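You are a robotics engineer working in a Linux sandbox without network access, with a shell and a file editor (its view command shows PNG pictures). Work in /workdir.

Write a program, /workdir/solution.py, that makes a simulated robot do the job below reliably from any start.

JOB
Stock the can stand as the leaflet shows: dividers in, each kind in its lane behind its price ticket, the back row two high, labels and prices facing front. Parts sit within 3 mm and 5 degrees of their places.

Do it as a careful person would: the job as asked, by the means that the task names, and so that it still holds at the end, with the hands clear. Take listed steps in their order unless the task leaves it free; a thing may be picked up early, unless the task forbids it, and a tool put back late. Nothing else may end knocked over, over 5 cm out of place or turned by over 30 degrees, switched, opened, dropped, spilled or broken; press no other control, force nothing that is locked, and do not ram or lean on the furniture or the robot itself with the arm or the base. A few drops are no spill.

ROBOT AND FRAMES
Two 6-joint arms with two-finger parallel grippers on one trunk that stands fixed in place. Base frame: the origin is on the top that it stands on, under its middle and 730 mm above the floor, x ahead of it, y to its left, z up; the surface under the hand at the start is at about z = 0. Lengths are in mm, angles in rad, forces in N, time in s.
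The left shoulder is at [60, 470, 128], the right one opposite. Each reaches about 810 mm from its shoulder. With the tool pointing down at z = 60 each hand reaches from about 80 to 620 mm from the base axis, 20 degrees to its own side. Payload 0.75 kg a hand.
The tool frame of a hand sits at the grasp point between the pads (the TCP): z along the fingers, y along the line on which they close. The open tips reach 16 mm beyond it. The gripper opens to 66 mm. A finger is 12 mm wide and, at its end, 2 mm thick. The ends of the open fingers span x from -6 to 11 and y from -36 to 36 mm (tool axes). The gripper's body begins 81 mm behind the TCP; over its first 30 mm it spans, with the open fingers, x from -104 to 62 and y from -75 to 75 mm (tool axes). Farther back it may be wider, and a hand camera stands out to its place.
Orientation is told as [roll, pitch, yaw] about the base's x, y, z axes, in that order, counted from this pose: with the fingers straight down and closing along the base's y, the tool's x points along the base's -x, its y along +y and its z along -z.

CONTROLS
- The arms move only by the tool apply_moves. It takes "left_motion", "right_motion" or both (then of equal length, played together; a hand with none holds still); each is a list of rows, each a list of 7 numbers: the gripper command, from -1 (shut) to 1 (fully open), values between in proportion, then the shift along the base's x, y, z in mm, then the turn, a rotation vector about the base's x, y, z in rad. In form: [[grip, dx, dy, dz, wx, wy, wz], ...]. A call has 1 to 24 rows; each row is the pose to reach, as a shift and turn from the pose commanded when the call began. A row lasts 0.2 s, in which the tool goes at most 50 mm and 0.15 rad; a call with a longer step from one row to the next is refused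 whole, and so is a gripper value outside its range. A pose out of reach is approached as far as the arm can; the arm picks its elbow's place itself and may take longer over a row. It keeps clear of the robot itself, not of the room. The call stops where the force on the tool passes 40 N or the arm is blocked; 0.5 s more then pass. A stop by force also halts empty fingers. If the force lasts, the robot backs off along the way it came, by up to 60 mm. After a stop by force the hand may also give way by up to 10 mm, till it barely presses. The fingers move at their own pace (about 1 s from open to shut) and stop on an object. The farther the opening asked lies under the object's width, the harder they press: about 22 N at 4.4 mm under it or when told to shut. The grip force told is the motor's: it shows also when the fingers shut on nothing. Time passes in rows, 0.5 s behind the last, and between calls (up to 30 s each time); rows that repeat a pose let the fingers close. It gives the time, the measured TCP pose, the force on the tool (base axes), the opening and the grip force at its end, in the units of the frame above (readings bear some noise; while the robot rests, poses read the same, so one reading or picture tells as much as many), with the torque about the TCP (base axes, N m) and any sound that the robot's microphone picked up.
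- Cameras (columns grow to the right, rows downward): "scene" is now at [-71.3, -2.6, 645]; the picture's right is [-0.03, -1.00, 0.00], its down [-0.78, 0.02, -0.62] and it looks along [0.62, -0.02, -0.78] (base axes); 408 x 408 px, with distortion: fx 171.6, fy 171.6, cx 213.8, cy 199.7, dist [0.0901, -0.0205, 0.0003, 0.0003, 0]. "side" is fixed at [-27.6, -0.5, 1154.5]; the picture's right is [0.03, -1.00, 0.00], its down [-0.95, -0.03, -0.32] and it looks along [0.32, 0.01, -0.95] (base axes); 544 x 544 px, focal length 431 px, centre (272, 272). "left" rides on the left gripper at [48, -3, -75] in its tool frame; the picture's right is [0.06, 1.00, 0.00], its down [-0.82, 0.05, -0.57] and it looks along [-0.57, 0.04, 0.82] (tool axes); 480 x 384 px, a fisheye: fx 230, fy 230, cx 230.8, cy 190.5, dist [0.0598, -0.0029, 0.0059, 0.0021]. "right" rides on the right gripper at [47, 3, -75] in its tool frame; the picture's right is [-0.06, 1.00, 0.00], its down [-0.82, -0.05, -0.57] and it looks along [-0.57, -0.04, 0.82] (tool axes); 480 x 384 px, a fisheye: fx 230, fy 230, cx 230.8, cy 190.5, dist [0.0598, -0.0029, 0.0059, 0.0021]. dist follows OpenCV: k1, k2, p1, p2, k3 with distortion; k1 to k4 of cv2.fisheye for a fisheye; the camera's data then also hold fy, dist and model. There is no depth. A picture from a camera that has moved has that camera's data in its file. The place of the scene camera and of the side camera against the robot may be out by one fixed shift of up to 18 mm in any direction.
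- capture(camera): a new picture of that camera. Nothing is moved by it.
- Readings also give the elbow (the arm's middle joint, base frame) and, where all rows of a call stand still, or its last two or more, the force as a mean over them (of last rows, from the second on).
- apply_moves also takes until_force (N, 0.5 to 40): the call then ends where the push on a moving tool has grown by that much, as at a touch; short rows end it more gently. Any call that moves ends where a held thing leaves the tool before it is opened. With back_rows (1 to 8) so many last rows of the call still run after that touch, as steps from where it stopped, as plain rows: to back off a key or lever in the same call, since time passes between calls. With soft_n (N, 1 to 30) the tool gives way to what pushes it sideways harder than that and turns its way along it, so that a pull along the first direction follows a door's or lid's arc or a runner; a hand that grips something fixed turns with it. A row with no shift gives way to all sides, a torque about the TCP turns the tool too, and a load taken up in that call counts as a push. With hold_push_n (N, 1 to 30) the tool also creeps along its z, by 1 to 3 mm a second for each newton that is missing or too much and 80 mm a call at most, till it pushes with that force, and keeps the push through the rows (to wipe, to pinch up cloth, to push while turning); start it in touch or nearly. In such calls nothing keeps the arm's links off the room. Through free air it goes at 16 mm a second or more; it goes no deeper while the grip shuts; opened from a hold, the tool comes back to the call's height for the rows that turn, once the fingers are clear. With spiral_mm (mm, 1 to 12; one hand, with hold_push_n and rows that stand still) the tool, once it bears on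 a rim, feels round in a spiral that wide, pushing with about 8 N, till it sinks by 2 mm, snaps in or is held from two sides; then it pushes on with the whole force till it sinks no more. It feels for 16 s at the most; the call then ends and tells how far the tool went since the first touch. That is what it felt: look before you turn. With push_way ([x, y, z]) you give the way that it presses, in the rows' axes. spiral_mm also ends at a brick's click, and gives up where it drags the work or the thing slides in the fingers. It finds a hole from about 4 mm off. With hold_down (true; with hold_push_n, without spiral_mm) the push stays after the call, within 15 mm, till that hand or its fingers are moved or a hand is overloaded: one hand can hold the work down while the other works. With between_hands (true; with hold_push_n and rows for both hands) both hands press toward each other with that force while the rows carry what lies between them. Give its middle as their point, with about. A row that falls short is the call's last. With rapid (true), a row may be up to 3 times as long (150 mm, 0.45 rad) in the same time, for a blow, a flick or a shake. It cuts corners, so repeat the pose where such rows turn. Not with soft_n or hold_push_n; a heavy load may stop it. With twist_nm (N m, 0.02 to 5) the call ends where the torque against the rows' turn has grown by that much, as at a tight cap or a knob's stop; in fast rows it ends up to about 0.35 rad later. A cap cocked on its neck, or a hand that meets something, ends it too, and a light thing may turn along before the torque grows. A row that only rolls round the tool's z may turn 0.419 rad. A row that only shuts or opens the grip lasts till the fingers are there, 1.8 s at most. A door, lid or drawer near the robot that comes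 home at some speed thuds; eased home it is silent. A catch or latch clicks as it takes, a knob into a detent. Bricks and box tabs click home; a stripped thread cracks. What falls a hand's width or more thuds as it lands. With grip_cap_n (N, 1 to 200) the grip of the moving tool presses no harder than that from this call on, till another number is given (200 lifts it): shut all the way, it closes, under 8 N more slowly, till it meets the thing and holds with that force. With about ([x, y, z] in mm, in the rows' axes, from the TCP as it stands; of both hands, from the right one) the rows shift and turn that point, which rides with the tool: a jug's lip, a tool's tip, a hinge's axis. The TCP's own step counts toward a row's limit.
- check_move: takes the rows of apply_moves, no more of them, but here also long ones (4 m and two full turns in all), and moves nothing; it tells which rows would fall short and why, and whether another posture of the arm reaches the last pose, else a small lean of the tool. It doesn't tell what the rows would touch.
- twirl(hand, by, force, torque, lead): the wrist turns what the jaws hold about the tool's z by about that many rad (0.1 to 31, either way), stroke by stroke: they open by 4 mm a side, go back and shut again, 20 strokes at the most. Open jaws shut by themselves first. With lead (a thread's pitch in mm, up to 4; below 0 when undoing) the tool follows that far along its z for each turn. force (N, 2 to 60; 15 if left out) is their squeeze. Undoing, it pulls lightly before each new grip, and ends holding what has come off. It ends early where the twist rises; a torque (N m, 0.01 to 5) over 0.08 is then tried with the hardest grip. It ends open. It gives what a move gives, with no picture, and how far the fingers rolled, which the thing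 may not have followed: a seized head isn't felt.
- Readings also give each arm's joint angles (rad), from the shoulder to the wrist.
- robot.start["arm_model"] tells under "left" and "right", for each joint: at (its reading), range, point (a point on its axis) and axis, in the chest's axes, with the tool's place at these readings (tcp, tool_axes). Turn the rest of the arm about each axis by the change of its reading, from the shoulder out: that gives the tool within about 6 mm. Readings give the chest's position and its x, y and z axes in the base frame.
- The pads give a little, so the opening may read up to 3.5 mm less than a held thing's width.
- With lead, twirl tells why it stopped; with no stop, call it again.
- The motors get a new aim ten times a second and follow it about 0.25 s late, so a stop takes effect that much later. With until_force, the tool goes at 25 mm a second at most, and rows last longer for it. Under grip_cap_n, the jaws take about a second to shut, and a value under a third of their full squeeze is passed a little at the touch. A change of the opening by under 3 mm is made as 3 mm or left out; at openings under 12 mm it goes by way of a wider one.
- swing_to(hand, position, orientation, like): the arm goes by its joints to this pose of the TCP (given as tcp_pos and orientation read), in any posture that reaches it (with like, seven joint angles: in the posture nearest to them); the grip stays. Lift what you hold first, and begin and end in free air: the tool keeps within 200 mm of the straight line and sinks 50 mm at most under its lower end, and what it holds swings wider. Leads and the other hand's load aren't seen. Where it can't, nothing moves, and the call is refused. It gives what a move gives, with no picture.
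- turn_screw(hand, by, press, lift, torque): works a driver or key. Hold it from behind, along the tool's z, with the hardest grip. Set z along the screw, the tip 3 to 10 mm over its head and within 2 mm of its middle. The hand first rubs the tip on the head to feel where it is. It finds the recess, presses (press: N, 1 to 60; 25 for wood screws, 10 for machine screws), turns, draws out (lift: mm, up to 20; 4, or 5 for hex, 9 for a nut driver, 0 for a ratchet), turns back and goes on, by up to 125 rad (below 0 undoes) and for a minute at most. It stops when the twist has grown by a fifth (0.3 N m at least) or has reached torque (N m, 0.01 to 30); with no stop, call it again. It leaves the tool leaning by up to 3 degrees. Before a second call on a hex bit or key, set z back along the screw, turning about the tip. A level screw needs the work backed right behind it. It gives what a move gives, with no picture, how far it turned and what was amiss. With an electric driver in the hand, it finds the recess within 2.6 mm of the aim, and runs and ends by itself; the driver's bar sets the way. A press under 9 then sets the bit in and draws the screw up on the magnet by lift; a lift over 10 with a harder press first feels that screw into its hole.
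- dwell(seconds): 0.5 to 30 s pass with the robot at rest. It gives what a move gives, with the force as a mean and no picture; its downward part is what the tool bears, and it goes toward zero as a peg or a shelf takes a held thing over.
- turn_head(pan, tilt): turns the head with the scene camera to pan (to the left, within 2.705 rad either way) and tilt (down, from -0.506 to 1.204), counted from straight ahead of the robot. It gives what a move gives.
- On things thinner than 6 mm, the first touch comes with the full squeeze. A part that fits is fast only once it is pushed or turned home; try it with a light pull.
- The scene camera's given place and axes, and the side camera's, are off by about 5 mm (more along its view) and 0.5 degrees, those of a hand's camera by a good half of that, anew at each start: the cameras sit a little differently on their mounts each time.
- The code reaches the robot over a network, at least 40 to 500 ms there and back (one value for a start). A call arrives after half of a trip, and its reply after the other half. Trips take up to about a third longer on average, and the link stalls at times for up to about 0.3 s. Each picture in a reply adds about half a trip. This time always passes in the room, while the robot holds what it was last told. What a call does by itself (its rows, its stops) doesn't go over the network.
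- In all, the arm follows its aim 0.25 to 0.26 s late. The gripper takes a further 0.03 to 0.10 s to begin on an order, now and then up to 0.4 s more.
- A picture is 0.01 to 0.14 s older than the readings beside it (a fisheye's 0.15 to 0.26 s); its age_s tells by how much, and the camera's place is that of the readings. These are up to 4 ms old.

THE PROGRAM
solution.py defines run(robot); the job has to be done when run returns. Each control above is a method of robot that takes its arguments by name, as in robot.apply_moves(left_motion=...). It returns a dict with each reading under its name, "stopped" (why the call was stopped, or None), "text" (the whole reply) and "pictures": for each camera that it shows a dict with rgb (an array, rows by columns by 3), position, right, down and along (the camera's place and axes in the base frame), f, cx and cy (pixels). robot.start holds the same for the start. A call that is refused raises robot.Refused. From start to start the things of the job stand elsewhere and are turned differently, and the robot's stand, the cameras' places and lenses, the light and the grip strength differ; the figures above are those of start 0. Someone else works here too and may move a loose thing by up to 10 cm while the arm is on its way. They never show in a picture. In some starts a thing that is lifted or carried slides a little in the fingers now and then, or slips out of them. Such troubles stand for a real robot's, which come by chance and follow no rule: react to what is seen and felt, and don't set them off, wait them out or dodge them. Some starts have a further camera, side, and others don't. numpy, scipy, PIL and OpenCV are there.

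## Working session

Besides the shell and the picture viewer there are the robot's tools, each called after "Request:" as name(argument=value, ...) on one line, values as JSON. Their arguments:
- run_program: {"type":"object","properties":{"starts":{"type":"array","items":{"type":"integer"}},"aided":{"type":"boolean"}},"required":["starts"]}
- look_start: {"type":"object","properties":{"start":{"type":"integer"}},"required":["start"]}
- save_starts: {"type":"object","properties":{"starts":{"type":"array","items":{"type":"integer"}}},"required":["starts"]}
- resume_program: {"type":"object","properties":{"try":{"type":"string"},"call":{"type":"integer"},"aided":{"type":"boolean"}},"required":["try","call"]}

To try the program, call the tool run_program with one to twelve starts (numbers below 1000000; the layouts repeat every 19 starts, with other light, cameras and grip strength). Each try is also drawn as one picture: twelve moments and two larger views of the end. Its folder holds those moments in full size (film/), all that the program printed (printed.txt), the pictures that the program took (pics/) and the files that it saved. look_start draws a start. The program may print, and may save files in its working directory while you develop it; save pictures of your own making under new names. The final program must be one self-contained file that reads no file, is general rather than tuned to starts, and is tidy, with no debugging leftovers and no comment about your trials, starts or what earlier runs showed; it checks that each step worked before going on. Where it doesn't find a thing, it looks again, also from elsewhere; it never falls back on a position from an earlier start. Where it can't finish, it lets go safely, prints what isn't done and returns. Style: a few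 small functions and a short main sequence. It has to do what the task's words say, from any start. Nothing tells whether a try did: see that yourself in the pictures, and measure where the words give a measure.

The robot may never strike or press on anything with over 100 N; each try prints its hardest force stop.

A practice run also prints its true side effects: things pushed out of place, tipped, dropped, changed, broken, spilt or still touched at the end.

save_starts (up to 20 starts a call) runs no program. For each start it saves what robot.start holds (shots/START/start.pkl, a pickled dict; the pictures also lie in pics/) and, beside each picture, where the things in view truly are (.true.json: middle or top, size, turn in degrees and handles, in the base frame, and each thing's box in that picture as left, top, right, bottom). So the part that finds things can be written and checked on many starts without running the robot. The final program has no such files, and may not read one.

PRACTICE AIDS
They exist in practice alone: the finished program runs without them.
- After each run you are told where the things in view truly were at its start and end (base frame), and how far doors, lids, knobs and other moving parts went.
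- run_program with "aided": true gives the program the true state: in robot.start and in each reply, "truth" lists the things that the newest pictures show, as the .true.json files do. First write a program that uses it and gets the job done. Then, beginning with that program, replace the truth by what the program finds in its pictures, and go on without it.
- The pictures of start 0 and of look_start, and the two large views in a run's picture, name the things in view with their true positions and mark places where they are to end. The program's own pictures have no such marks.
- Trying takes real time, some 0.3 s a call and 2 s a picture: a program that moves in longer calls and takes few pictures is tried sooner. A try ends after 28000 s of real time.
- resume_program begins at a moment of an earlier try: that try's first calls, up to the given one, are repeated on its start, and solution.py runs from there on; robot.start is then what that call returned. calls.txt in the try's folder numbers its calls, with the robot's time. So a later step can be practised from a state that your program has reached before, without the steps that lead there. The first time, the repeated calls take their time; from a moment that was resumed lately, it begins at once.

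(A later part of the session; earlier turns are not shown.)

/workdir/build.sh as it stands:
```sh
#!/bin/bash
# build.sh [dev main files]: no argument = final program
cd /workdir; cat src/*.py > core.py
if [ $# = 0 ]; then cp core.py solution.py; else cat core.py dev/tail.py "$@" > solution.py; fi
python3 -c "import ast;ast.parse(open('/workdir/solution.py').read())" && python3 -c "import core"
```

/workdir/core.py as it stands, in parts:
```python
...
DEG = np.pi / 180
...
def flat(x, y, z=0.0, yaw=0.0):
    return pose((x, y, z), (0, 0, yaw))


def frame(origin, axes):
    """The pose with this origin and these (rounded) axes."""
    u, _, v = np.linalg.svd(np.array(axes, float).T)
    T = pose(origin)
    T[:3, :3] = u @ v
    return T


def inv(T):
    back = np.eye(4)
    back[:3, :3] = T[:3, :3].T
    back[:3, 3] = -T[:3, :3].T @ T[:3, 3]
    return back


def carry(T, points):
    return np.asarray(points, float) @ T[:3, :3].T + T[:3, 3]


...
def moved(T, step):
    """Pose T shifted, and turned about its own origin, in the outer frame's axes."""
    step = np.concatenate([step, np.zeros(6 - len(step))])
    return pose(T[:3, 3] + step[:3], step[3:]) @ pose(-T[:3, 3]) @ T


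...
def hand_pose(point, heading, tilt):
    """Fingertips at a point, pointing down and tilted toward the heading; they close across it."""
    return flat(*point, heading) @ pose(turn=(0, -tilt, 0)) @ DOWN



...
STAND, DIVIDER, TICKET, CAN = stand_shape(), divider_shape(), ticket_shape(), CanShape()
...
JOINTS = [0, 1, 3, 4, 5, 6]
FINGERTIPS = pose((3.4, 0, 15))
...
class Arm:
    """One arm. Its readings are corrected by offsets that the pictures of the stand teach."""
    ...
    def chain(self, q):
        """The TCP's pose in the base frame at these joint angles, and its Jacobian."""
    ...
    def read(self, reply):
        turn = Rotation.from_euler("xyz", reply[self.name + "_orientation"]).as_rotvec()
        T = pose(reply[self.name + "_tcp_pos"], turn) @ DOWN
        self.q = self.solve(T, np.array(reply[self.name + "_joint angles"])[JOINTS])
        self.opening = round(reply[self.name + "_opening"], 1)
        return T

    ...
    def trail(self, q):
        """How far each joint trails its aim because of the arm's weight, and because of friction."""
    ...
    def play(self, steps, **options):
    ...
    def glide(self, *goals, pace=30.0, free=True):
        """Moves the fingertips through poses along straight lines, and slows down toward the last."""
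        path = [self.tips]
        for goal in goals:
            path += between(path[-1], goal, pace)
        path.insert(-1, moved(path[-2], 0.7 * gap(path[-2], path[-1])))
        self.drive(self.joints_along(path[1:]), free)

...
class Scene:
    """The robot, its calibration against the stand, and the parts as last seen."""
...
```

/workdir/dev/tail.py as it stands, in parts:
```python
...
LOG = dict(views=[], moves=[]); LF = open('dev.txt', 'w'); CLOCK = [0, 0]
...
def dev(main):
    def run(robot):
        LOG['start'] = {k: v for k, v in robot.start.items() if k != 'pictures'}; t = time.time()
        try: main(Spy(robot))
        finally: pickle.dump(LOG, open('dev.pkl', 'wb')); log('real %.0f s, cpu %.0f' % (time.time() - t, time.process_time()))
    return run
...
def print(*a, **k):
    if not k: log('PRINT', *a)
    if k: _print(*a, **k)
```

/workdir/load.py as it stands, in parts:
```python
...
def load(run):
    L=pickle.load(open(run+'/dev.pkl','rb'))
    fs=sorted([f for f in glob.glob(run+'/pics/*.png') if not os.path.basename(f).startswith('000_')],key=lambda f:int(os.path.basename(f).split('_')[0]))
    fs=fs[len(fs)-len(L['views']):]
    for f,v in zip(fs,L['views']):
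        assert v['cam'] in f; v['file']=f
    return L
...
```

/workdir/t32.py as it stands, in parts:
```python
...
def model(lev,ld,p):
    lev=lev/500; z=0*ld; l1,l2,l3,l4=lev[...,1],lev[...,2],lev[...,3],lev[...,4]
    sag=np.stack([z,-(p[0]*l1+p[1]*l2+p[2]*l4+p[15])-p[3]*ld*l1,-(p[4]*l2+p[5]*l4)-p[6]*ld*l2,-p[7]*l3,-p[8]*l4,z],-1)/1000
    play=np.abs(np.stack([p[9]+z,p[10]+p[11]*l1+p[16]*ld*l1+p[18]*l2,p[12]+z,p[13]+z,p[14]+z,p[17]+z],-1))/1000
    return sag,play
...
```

```bash
cd /workdir && cat > t44.py <<'E'
from load import *
import sys,itertools,types
np.set_printoptions(precision=2)
rows=collections.defaultdict(list)
for tag in sys.argv[1:]:
  for run in sorted(glob.glob(f'runs/{tag}_*')):
    L=pickle.load(open(run+'/dev.pkl','rb')); st=dict(L['start']); 
    arms={}
    for n in 'left','right':
        a=Arm.__new__(Arm); model=st['arm_model'][n]; chest=frame(st['chest position'],st['chest axes']); a.zero=np.array(model['at'])[JOINTS]; a.points=carry(chest,np.array(model['point'])[JOINTS]); ax=np.array(model['axis'])[JOINTS]@chest[:3,:3].T; a.axes=ax/np.linalg.norm(ax,axis=1,keepdims=True); a.tool=chest@frame(model['tcp'],model['tool_axes']); a.held=types.SimpleNamespace(shape=CAN); arms[n]=a
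    pe={p['call']:p for p in L['pecks']}
    for i,m in enumerate(L['moves']):
        if not m['held']: continue
        da=m['aims'][0]-(m['q0']+m['lag0']); a=arms[m['arm']]
        if np.abs(da[[0,2,3,4,5]]).max()>0.0008 or da[1]<0.002: continue
        if len(m['aims'])>4: continue
        T0,T1=a.chain(m['q0'])[0],a.chain(m['q'])[0]; foot=inv(T0)@moved(T0@FINGERTIPS,(0,0,-63)); d=((T1@foot)-(T0@foot))[:3,3]; z0=(T0@foot)[2,3]
        r=T0[:2,3]-a.points[0][:2]; R=flat(0,0,0,-np.arctan2(r[1],r[0]))[:3,:3]; d=R@d
        p=[pe[c] for c in (m['call']+1,m['call']+2) if c in pe]
        kind='free' if not p else ('second' if p[0]['call']==m['call']+1 and not np.allclose(p[0]['mid'],p[0].get('end',p[0]['mid'])) else 'nest' if p[0]['seen'][2]<-1.4 else 'rim')
        w,f=a.trail(m['q0'])
        rows[kind,len(m['aims'])>1].append(np.r_[d,(m['q']-m['q0'])*1e3,((m['lag0']-w)/f)])
for k,v in sorted(rows.items()):
    v=np.array(v); print(k,len(v),'d',v.mean(0)[:3],v.std(0)[:3],'dq',v.mean(0)[3:9].round(1),v.std(0)[3:9].round(1),'lead',v.mean(0)[9:].round(1))
    if len(v)>30: print('   corr radial with lead',[round(np.corrcoef(v[:,0],v[:,9+j])[0,1],2) for j in range(6)],'with dz',round(np.corrcoef(v[:,0],v[:,2])[0,1],2),' cross',[round(np.corrcoef(v[:,1],v[:,9+j])[0,1],2) for j in range(6)])
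E
python3 t44.py 023 024
```

```text
('free', False) 68 d [ 0.02 -0.05 -4.52] [0.93 0.73 2.66] dq [-0.2  8.   0.4  0.2 -1.1  0.5] [1.1 5.1 3.8 2.8 4.8 2.7] lead [-0.3  0.3  0.2  0.2 -0.1  0. ]
   corr radial with lead [np.float64(0.13), np.float64(-0.07), np.float64(-0.32), np.float64(-0.08), np.float64(-0.36), np.float64(0.06)] with dz 0.25  cross [np.float64(0.06), np.float64(0.04), np.float64(-0.03), np.float64(0.36), np.float64(-0.18), np.float64(-0.24)]
('free', True) 257 d [ 0.72 -0.04 -6.59] [1.   0.57 2.59] dq [-0.3 12.5 -0.5 -0.1 -1.6 -0.2] [1.1 6.4 6.9 2.2 5.4 2.6] lead [-0.1 -0.2  0.1  0.1 -0.1 -0.1]
   corr radial with lead [np.float64(0.12), np.float64(0.09), np.float64(-0.13), np.float64(-0.07), np.float64(-0.07), np.float64(0.05)] with dz -0.07  cross [np.float64(-0.26), np.float64(-0.03), np.float64(0.14), np.float64(0.11), np.float64(-0.2), np.float64(-0.23)]
('nest', False) 25 d [ 0.7   0.16 -8.17] [0.93 0.38 2.27] dq [-0.4 15.4 -0.3  0.2 -1.5 -0.2] [0.8 6.3 6.2 1.8 5.1 3.7] lead [-0.3  0.5 -0.1  0.3 -0.1 -0.2]
('nest', True) 30 d [ 0.94  0.03 -7.89] [0.84 0.53 2.19] dq [ 0.3 15.8 -1.7 -1.4 -1.3  0.8] [1.1 6.5 6.2 2.5 4.1 2.4] lead [-0.1  0.1  0.   0.  -0.1  0. ]
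('rim', False) 77 d [ 1.   -0.33 -5.79] [1.2  0.87 2.16] dq [-0.2 11.2 -0.2 -1.1 -3.   0.1] [1.2 4.5 4.2 3.8 6.  4. ] lead [-0.3  0.1  0.2  0.1 -0.  -0. ]
   corr radial with lead [np.float64(-0.06), np.float64(0.13), np.float64(0.06), np.float64(0.11), np.float64(-0.66), np.float64(-0.13)] with dz 0.18  cross [np.float64(0.15), np.float64(0.22), np.float64(-0.05), np.float64(0.03), np.float64(-0.25), np.float64(0.02)]
('rim', True) 58 d [ 1.06 -0.44 -5.76] [0.82 0.76 2.32] dq [-0.2 12.1 -1.9 -1.4 -1.7 -0.1] [1.  4.7 3.3 3.5 3.9 2.5] lead [ 0.   0.2 -0.  -0.   0.  -0. ]
   corr radial with lead [np.float64(-0.12), np.float64(0.01), np.float64(0.19), np.float64(0.19), np.float64(-0.44), np.float64(-0.22)] with dz 0.1  cross [np.float64(0.08), np.float64(0.28), np.float64(-0.07), np.float64(0.19), np.float64(0.06), np.float64(0.03)]
('second', False) 7 d [ 0.35 -0.12 -0.01] [0.19 0.21 0.04] dq [-0.2  0.5 -0.6  0.8 -0.8 -0.6] [0.4 0.5 1.  1.  1.5 1.3] lead [-0.1  1.1  0.9  0.4 -0.2  0.5]
('second', True) 6 d [1.45 0.19 0.08] [0.71 0.95 0.13] dq [-0.   4.6 -7.1 -2.3  0.9 -0. ] [1.5 2.  3.5 2.8 4.2 2.5] lead [ 0.2  1.1  1.5  0.2 -0.6  0.5]
```

```bash
cd /workdir && cat > dev/m4.py <<'E'
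def main(robot):
    scene = Scene(robot); scene.state[:3] = -296, 29, 0; arm = scene.left; LOG['raw'] = []
    arm.glide(hand_pose((110, 90, 280), -40 * DEG, 20 * DEG)); arm.glide(hand_pose((110, 90, 260), -40 * DEG, 20 * DEG))
    total = np.zeros(6)
    def rec(tag):
        r = robot.last; LOG['raw'].append(dict(tag=tag, total=total.copy(), joints=r['left_joint angles'], pos=r['left_tcp_pos'], F=r['left_contact_force'], T=r['left_torque'], t=CLOCK[0]))
    for i in range(3): arm.read(robot.dwell(seconds=30)); rec('dwell')
    for tag, k, step, n in ('ry', 4, 0.001, 24), ('z', 2, 0.2, 14):
        for i in range(2 * n):
            d = np.zeros(6); d[k] = step * (1 if i < n else -1); total += d
            arm.play([d, d]); rec(tag)
run = dev(main)
E
./build.sh dev/m4.py
cat > t37.py <<'E'
from load import *
import sys
R=pickle.load(open(sys.argv[1]+'/dev.pkl','rb'))['raw']; r0=R[0]; J=lambda r:np.array(r['joints'])[JOINTS]
for r in R: print(r['tag'],(r['total']*[1,1,1,1e3,1e3,1e3])[[2,4]],'J',((J(r)-J(r0))*1e3).round().astype(int),'F',np.array(r['F']),'p',np.array(r['pos'])-r0['pos'])
E
```

```text
(no output)
```

Request:
run_program(starts=[1], aided=true)

```text
start 1: the program ran to its end; ended at 201 s after 81 calls; force stops 0; side effects: none; picture: runs/025_start1/film.png
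truly, at the start (base frame, mm): divider middle [371.0, 228.0, 52.0], turned -79.0 degrees; divider middle [377.0, 201.0, 52.0], turned -79.0 degrees; divider middle [382.0, 173.0, 52.0], turned -79.0 degrees; blue price ticket middle [284.0, -231.0, 27.0], turned -102.0 degrees; yellow price ticket middle [206.0, -214.0, 27.0], turned -102.0 degrees; red price ticket middle [323.0, -239.0, 27.0], turned -102.0 degrees; green price ticket middle [245.0, -223.0, 27.0], turned -102.0 degrees; herring can middle [249.0, 425.0, 48.0], turned -63.0 degrees; pineapple can middle [241.0, -489.0, 48.0], turned -50.0 degrees; tomato paste can middle [322.0, 333.0, 48.0], turned -95.0 degrees; baked beans can middle [323.0, -480.0, 48.0], turned -107.0 degrees; herring can middle [405.0, 324.0, 48.0], turned -145.0 degrees; pineapple can middle [396.0, -388.0, 48.0], turned -96.0 degrees; tomato paste can middle [331.0, 416.0, 48.0], turned -106.0 degrees; baked beans can middle [406.0, -470.0, 48.0], turned -133.0 degrees; herring can middle [414.0, 406.0, 48.0], turned -146.0 degrees
truly, at the end (base frame, mm): divider middle [371.0, 228.0, 52.0], turned -79.0 degrees; divider middle [377.0, 201.0, 52.0], turned -79.0 degrees; divider middle [382.0, 173.0, 52.0], turned -79.0 degrees; blue price ticket middle [284.0, -231.0, 27.0], turned -102.0 degrees; yellow price ticket middle [206.0, -214.0, 27.0], turned -102.0 degrees; red price ticket middle [323.0, -239.0, 27.0], turned -102.0 degrees; green price ticket middle [245.0, -223.0, 27.0], turned -102.0 degrees; herring can middle [249.0, 425.0, 48.0], turned -63.0 degrees; pineapple can middle [241.0, -489.0, 48.0], turned -50.0 degrees; tomato paste can middle [322.0, 333.0, 48.0], turned -95.0 degrees; baked beans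 can middle [323.0, -480.0, 48.0], turned -107.0 degrees; herring can middle [405.0, 324.0, 48.0], turned -145.0 degrees; pineapple can middle [396.0, -388.0, 48.0], turned -96.0 degrees; tomato paste can middle [331.0, 416.0, 48.0], turned -106.0 degrees; baked beans can middle [406.0, -470.0, 48.0], turned -133.0 degrees; herring can middle [414.0, 406.0, 48.0], turned -146.0 degrees
```

```bash
cd /workdir && python3 t37.py runs/025_start1 | sed -E 's/ +/ /g; s/\[ /[/g'
```

```text
dwell [0. 0.] J [0 0 0 0 0 0] F [3. -4.1 1.2] p [0. 0. 0.]
dwell [0. 0.] J [0 -7 0 0 0 2] F [2.5 -1.9 0.6] p [-0.7 0.8 3.8]
dwell [0. 0.] J [0 -10 0 -2 0 2] F [-0.2 -0.1 -0.5] p [-0.9 1. 5.7]
ry [0. 1.] J [0 -10 0 -2 0 2] F [0.5 -1.2 -0.2] p [-0.9 1. 5.8]
ry [0. 2.] J [0 -10 0 -2 0 2] F [0.8 -1.3 -0.6] p [-0.9 1. 5.8]
ry [0. 3.] J [0 -10 0 -2 0 2] F [0.7 -1. -0.1] p [-1. 1. 5.9]
ry [0. 4.] J [0 -10 0 -2 0 2] F [-0.1 -0.9 0.7] p [-1. 1. 5.9]
ry [0. 5.] J [0 -10 0 -2 0 2] F [-2.8 2.4 -1.7] p [-0.9 1.1 6. ]
ry [0. 6.] J [-2 -10 -2 5 2 5] F [-4.2 4.6 -4.8] p [-1.3 1.1 5.7]
ry [0. 7.] J [-2 -10 -5 5 7 5] F [-3.9 3.9 -4.9] p [-1.7 1.6 7.3]
ry [0. 8.] J [-2 -10 -7 5 7 5] F [-3.3 4. -4.3] p [-1.5 1.6 7.5]
ry [0. 9.] J [-2 -10 -7 5 7 5] F [-3.5 3.8 -3.8] p [-1.4 1.6 7.7]
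ry [0. 10.] J [-2 -10 -7 5 7 5] F [-3.8 1.7 -3.5] p [-1.4 1.6 7.8]
ry [0. 11.] J [-3 -10 -12 9 16 5] F [-7.7 8.9 -8.5] p [-2.5 2.3 8.6]
ry [0. 12.] J [-3 -10 -14 9 16 5] F [-7.1 7.6 -7.8] p [-2.4 2.3 8.9]
ry [0. 13.] J [-3 -10 -14 9 16 5] F [-6.8 7.4 -7. ] p [-2.3 2.2 9.1]
ry [0. 14.] J [-3 -9 -16 9 16 5] F [-5. 6. -6.3] p [-2. 2.3 9.3]
ry [0. 15.] J [-3 -9 -16 9 16 5] F [-4.4 5.9 -4.6] p [-1.9 2.3 9.5]
ry [0. 16.] J [-3 -9 -17 9 16 5] F [-5.7 5.3 -3.9] p [-1.8 2.3 9.6]
ry [0. 17.] J [-3 -9 -17 10 18 5] F [-3.2 4.6 -4.5] p [-1.8 2.3 9.7]
ry [0. 18.] J [-3 -9 -21 14 21 5] F [-3.7 3.6 -2.6] p [-2.3 2.4 10.2]
ry [0. 19.] J [-5 -9 -21 14 21 5] F [-3.3 3.2 -2.7] p [-2.2 2.4 10.2]
ry [0. 20.] J [-5 -9 -21 14 21 5] F [-3.8 3.5 -1.9] p [-2.2 2.4 10.2]
ry [0. 21.] J [-5 -9 -21 14 21 5] F [-3.3 1.8 -1.6] p [-2.1 2.4 10.1]
ry [0. 22.] J [-5 -7 -23 14 21 5] F [-2.5 1.9 -0.8] p [-2. 2.4 10.1]
ry [0. 23.] J [-5 -7 -23 17 21 5] F [-6. 6.7 -6.2] p [-2.3 2.1 10.1]
ry [0. 24.] J [-5 -7 -23 17 21 4] F [-6.1 5.8 -5.1] p [-2.2 2.1 10.2]
ry [0. 23.] J [-7 -7 -24 17 21 4] F [-4.3 5.6 -5. ] p [-2.1 2.1 10.2]
ry [0. 22.] J [-7 -7 -24 17 23 4] F [-3.7 4.9 -4.9] p [-2. 2.2 10.3]
ry [0. 21.] J [-7 -7 -24 17 23 4] F [-3.6 3. -3.4] p [-1.9 2.2 10.3]
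ry [0. 20.] J [-7 -7 -24 17 23 4] F [-3. 3.6 -2.7] p [-1.8 2.2 10.3]
ry [0. 19.] J [-7 -5 -26 17 23 4] F [-3.4 3.7 -1.5] p [-1.9 2. 10.4]
ry [0. 18.] J [-7 -5 -26 17 23 4] F [-2.5 3.1 -2.8] p [-1.9 2. 10.3]
ry [0. 17.] J [-7 -5 -26 12 23 4] F [-2.2 1.4 -0.7] p [-0.9 2.8 10.4]
ry [0. 16.] J [-7 -5 -26 12 23 4] F [-1.1 2.7 -1.2] p [-1. 2.8 10.3]
ry [0. 15.] J [-7 -5 -26 12 25 4] F [-1.3 2.2 -1.3] p [-1. 2.7 10.1]
ry [0. 14.] J [-7 -5 -26 12 25 4] F [-1. 2. -1.1] p [-1. 2.7 10.1]
ry [0. 13.] J [-7 -5 -19 12 18 4] F [-0.2 0.5 1.2] p [-0.7 2.2 8.2]
ry [0. 12.] J [-7 -5 -19 12 18 4] F [-0.2 -0.2 -0.3] p [-0.7 2.2 8.1]
ry [0. 11.] J [-7 -5 -19 12 18 4] F [-0.3 0.1 0.3] p [-0.7 2.2 8.1]
ry [0. 10.] J [-7 -5 -19 12 18 4] F [0. -0.8 -0.2] p [-0.7 2.1 8.1]
ry [0. 9.] J [-5 -5 -19 12 18 4] F [0.7 -0.2 0. ] p [-0.7 2.1 8.1]
ry [0. 8.] J [-5 -5 -14 7 9 4] F [2.7 -3. 2.2] p [0.3 1.7 6.8]
ry [0. 7.] J [-5 -5 -14 7 9 4] F [-1.8 1.8 -1.6] p [0.2 1.6 6.9]
ry [0. 6.] J [-5 -5 -14 7 9 4] F [-0.8 2.4 -2. ] p [0.2 1.6 7. ]
ry [0. 5.] J [-5 -5 -14 7 9 4] F [-0.7 1.9 -2.2] p [0.1 1.6 7.1]
ry [0. 4.] J [-5 -5 -16 7 9 4] F [-1. 2.1 -1.3] p [0. 1.5 7.1]
ry [0. 3.] J [-5 -5 -16 7 11 4] F [-1.3 2.2 -1.6] p [0. 1.5 7.2]
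ry [0. 2.] J [-3 -5 -2 0 0 4] F [6.8 -7.2 6.5] p [0.6 1.5 3.3]
ry [0. 1.] J [-3 -5 -2 0 0 5] F [6.7 -7.7 5. ] p [0.5 1.5 3.2]
ry [0. 0.] J [-3 -5 0 0 0 5] F [5.4 -6.7 5.1] p [0.4 1.4 3.1]
z [0.2 0. ] J [-3 -5 0 0 0 5] F [4.7 -4.3 4.6] p [0.2 1.4 3.1]
z [0.4 0. ] J [-2 -5 0 0 0 5] F [4.6 -5.8 3.2] p [0.1 1.4 3.1]
z [0.6 0. ] J [-2 -7 0 0 0 5] F [-0.5 1.3 -2.6] p [0.1 1.4 3.2]
z [0.8 0. ] J [-2 -7 0 0 0 5] F [-0.6 1.4 -2.3] p [0.2 1.4 3.7]
z [1. 0.] J [-2 -7 0 0 0 5] F [-0.3 1.5 -2. ] p [0.2 1.4 3.9]
z [1.2 0. ] J [-2 -7 -2 0 2 5] F [-3.6 4.7 -5.1] p [0. 1.5 4.2]
z [1.4 0. ] J [-2 -7 -2 0 2 5] F [-2.4 4.6 -4.1] p [0. 1.5 4.4]
z [1.6 0. ] J [-2 -7 -3 0 2 5] F [-1.8 3.2 -3.4] p [0. 1.5 4.8]
z [1.8 0. ] J [-2 -7 -3 0 2 5] F [-2.1 2.6 -4.3] p [-0.1 1.2 5.3]
z [2. 0.] J [-2 -7 -5 0 2 5] F [-2.2 4.7 -4.5] p [-0.2 1.3 5.6]
z [2.2 0. ] J [-2 -7 -5 0 4 5] F [-2.4 3.2 -4.7] p [0.1 1.4 5.9]
z [2.4 0. ] J [-2 -7 -7 0 4 5] F [-0.7 1.9 -4.1] p [0. 1.4 6.2]
z [2.6 0. ] J [-2 -7 -7 0 7 5] F [-5.4 7.8 -7.5] p [-0.3 1.8 6.4]
z [2.8 0. ] J [-2 -9 -9 0 7 5] F [-4.6 6.1 -6.8] p [-0.6 1.8 6.8]
z [2.6 0. ] J [-2 -9 -10 0 7 5] F [-4.1 4.7 -5.8] p [-0.6 1.7 7.2]
z [2.4 0. ] J [-2 -9 -10 0 7 5] F [-3.7 4.9 -4.1] p [-0.5 1.9 7.6]
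z [2.2 0. ] J [-2 -9 -12 0 7 5] F [-3. 2.6 -4.3] p [-0.5 1.9 7.9]
z [2. 0.] J [-2 -9 -12 0 7 5] F [-1.5 4. -3.5] p [-0.5 1.8 8.1]
z [1.8 0. ] J [-2 -9 -12 0 7 5] F [5.5 -6. 5.1] p [-0.6 1.8 8.1]
z [1.6 0. ] J [-2 -9 -10 0 7 5] F [5.7 -4.3 3.8] p [-0.6 1.8 7.9]
z [1.4 0. ] J [0 -9 -10 -2 7 5] F [4.4 -5.6 3.8] p [-0.7 1.9 7.7]
z [1.2 0. ] J [0 -9 -10 -2 7 5] F [3.7 -3.9 3.2] p [-0.7 1.9 7.6]
z [1. 0.] J [0 -9 -9 -2 7 5] F [2.2 -2.6 3.5] p [-0.7 1.9 7.5]
z [0.8 0. ] J [0 -9 -9 -2 7 5] F [3.1 -4. 3.4] p [-0.7 1.9 7.4]
z [0.6 0. ] J [-2 -9 -9 -2 6 5] F [2.2 -3.3 2. ] p [-0.7 1.9 7.4]
z [0.4 0. ] J [-2 -9 -9 -2 6 5] F [2.2 -2.7 2.5] p [-0.7 1.9 7.3]
z [0.2 0. ] J [-2 -9 0 -2 0 5] F [4.5 -4.5 2.7] p [-0.6 1.5 4.8]
z [0. 0.] J [-2 -9 2 -2 0 5] F [3.4 -3.7 2.9] p [-0.7 1.6 4.8]
```

```bash
cd /workdir && ls && cat build.sh && wc -l src/* dev/*
```

```text
__pycache__
ba0.py
build.sh
core.py
core_old.py
crop.py
dev
fits.py
found.pkl
geo.py
kin.py
kinfits.pkl
kinfits2.pkl
lab.pkl
lab.py
lagfit.pkl
lags.pkl
layouts.pkl
lg
load.py
mklab.py
mont.py
pba.py
pics
plot.py
ps.pkl
runs
shots
show.py
solution.py
src
stands.pkl
start0
t1.py
t10.py
t11.py
t12.py
t13.py
t2.py
t20.py
t21.py
t22.py
t23.py
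t24.py
t25.py
t26.py
t27.py
t28.py
t29.py
t3.py
t30.py
t31.py
t32.py
t33.py
t34.py
t35.py
t36.py
t37.py
t38.py
t39.py
t4.py
t40.py
t41.py
t42.py
t43.py
t44.py
t5.py
t6.py
t7.py
t8.py
t9.py
v
vis.py
#!/bin/bash
# build.sh [dev main files]: no argument = final program
cd /workdir; cat src/*.py > core.py
if [ $# = 0 ]; then cp core.py solution.py; else cat core.py dev/tail.py "$@" > solution.py; fi
python3 -c "import ast;ast.parse(open('/workdir/solution.py').read())" && python3 -c "import core"
  106 src/10_geometry.py
  201 src/20_shapes.py
  164 src/30_vision.py
  112 src/35_finding.py
   23 src/36_inks.py
   37 src/37_labels.py
  195 src/40_arm.py
  108 src/50_scene.py
  113 src/60_planning.py
  227 src/70_skills.py
   63 src/80_job.py
   42 dev/base.py
   18 dev/e1.py
   25 dev/e2.py
   14 dev/e3.py
   18 dev/e4.py
   13 dev/e5.py
   12 dev/m1.py
   17 dev/m2.py
   42 dev/m3.py
   12 dev/m4.py
   96 dev/tail.py
 1658 total
```

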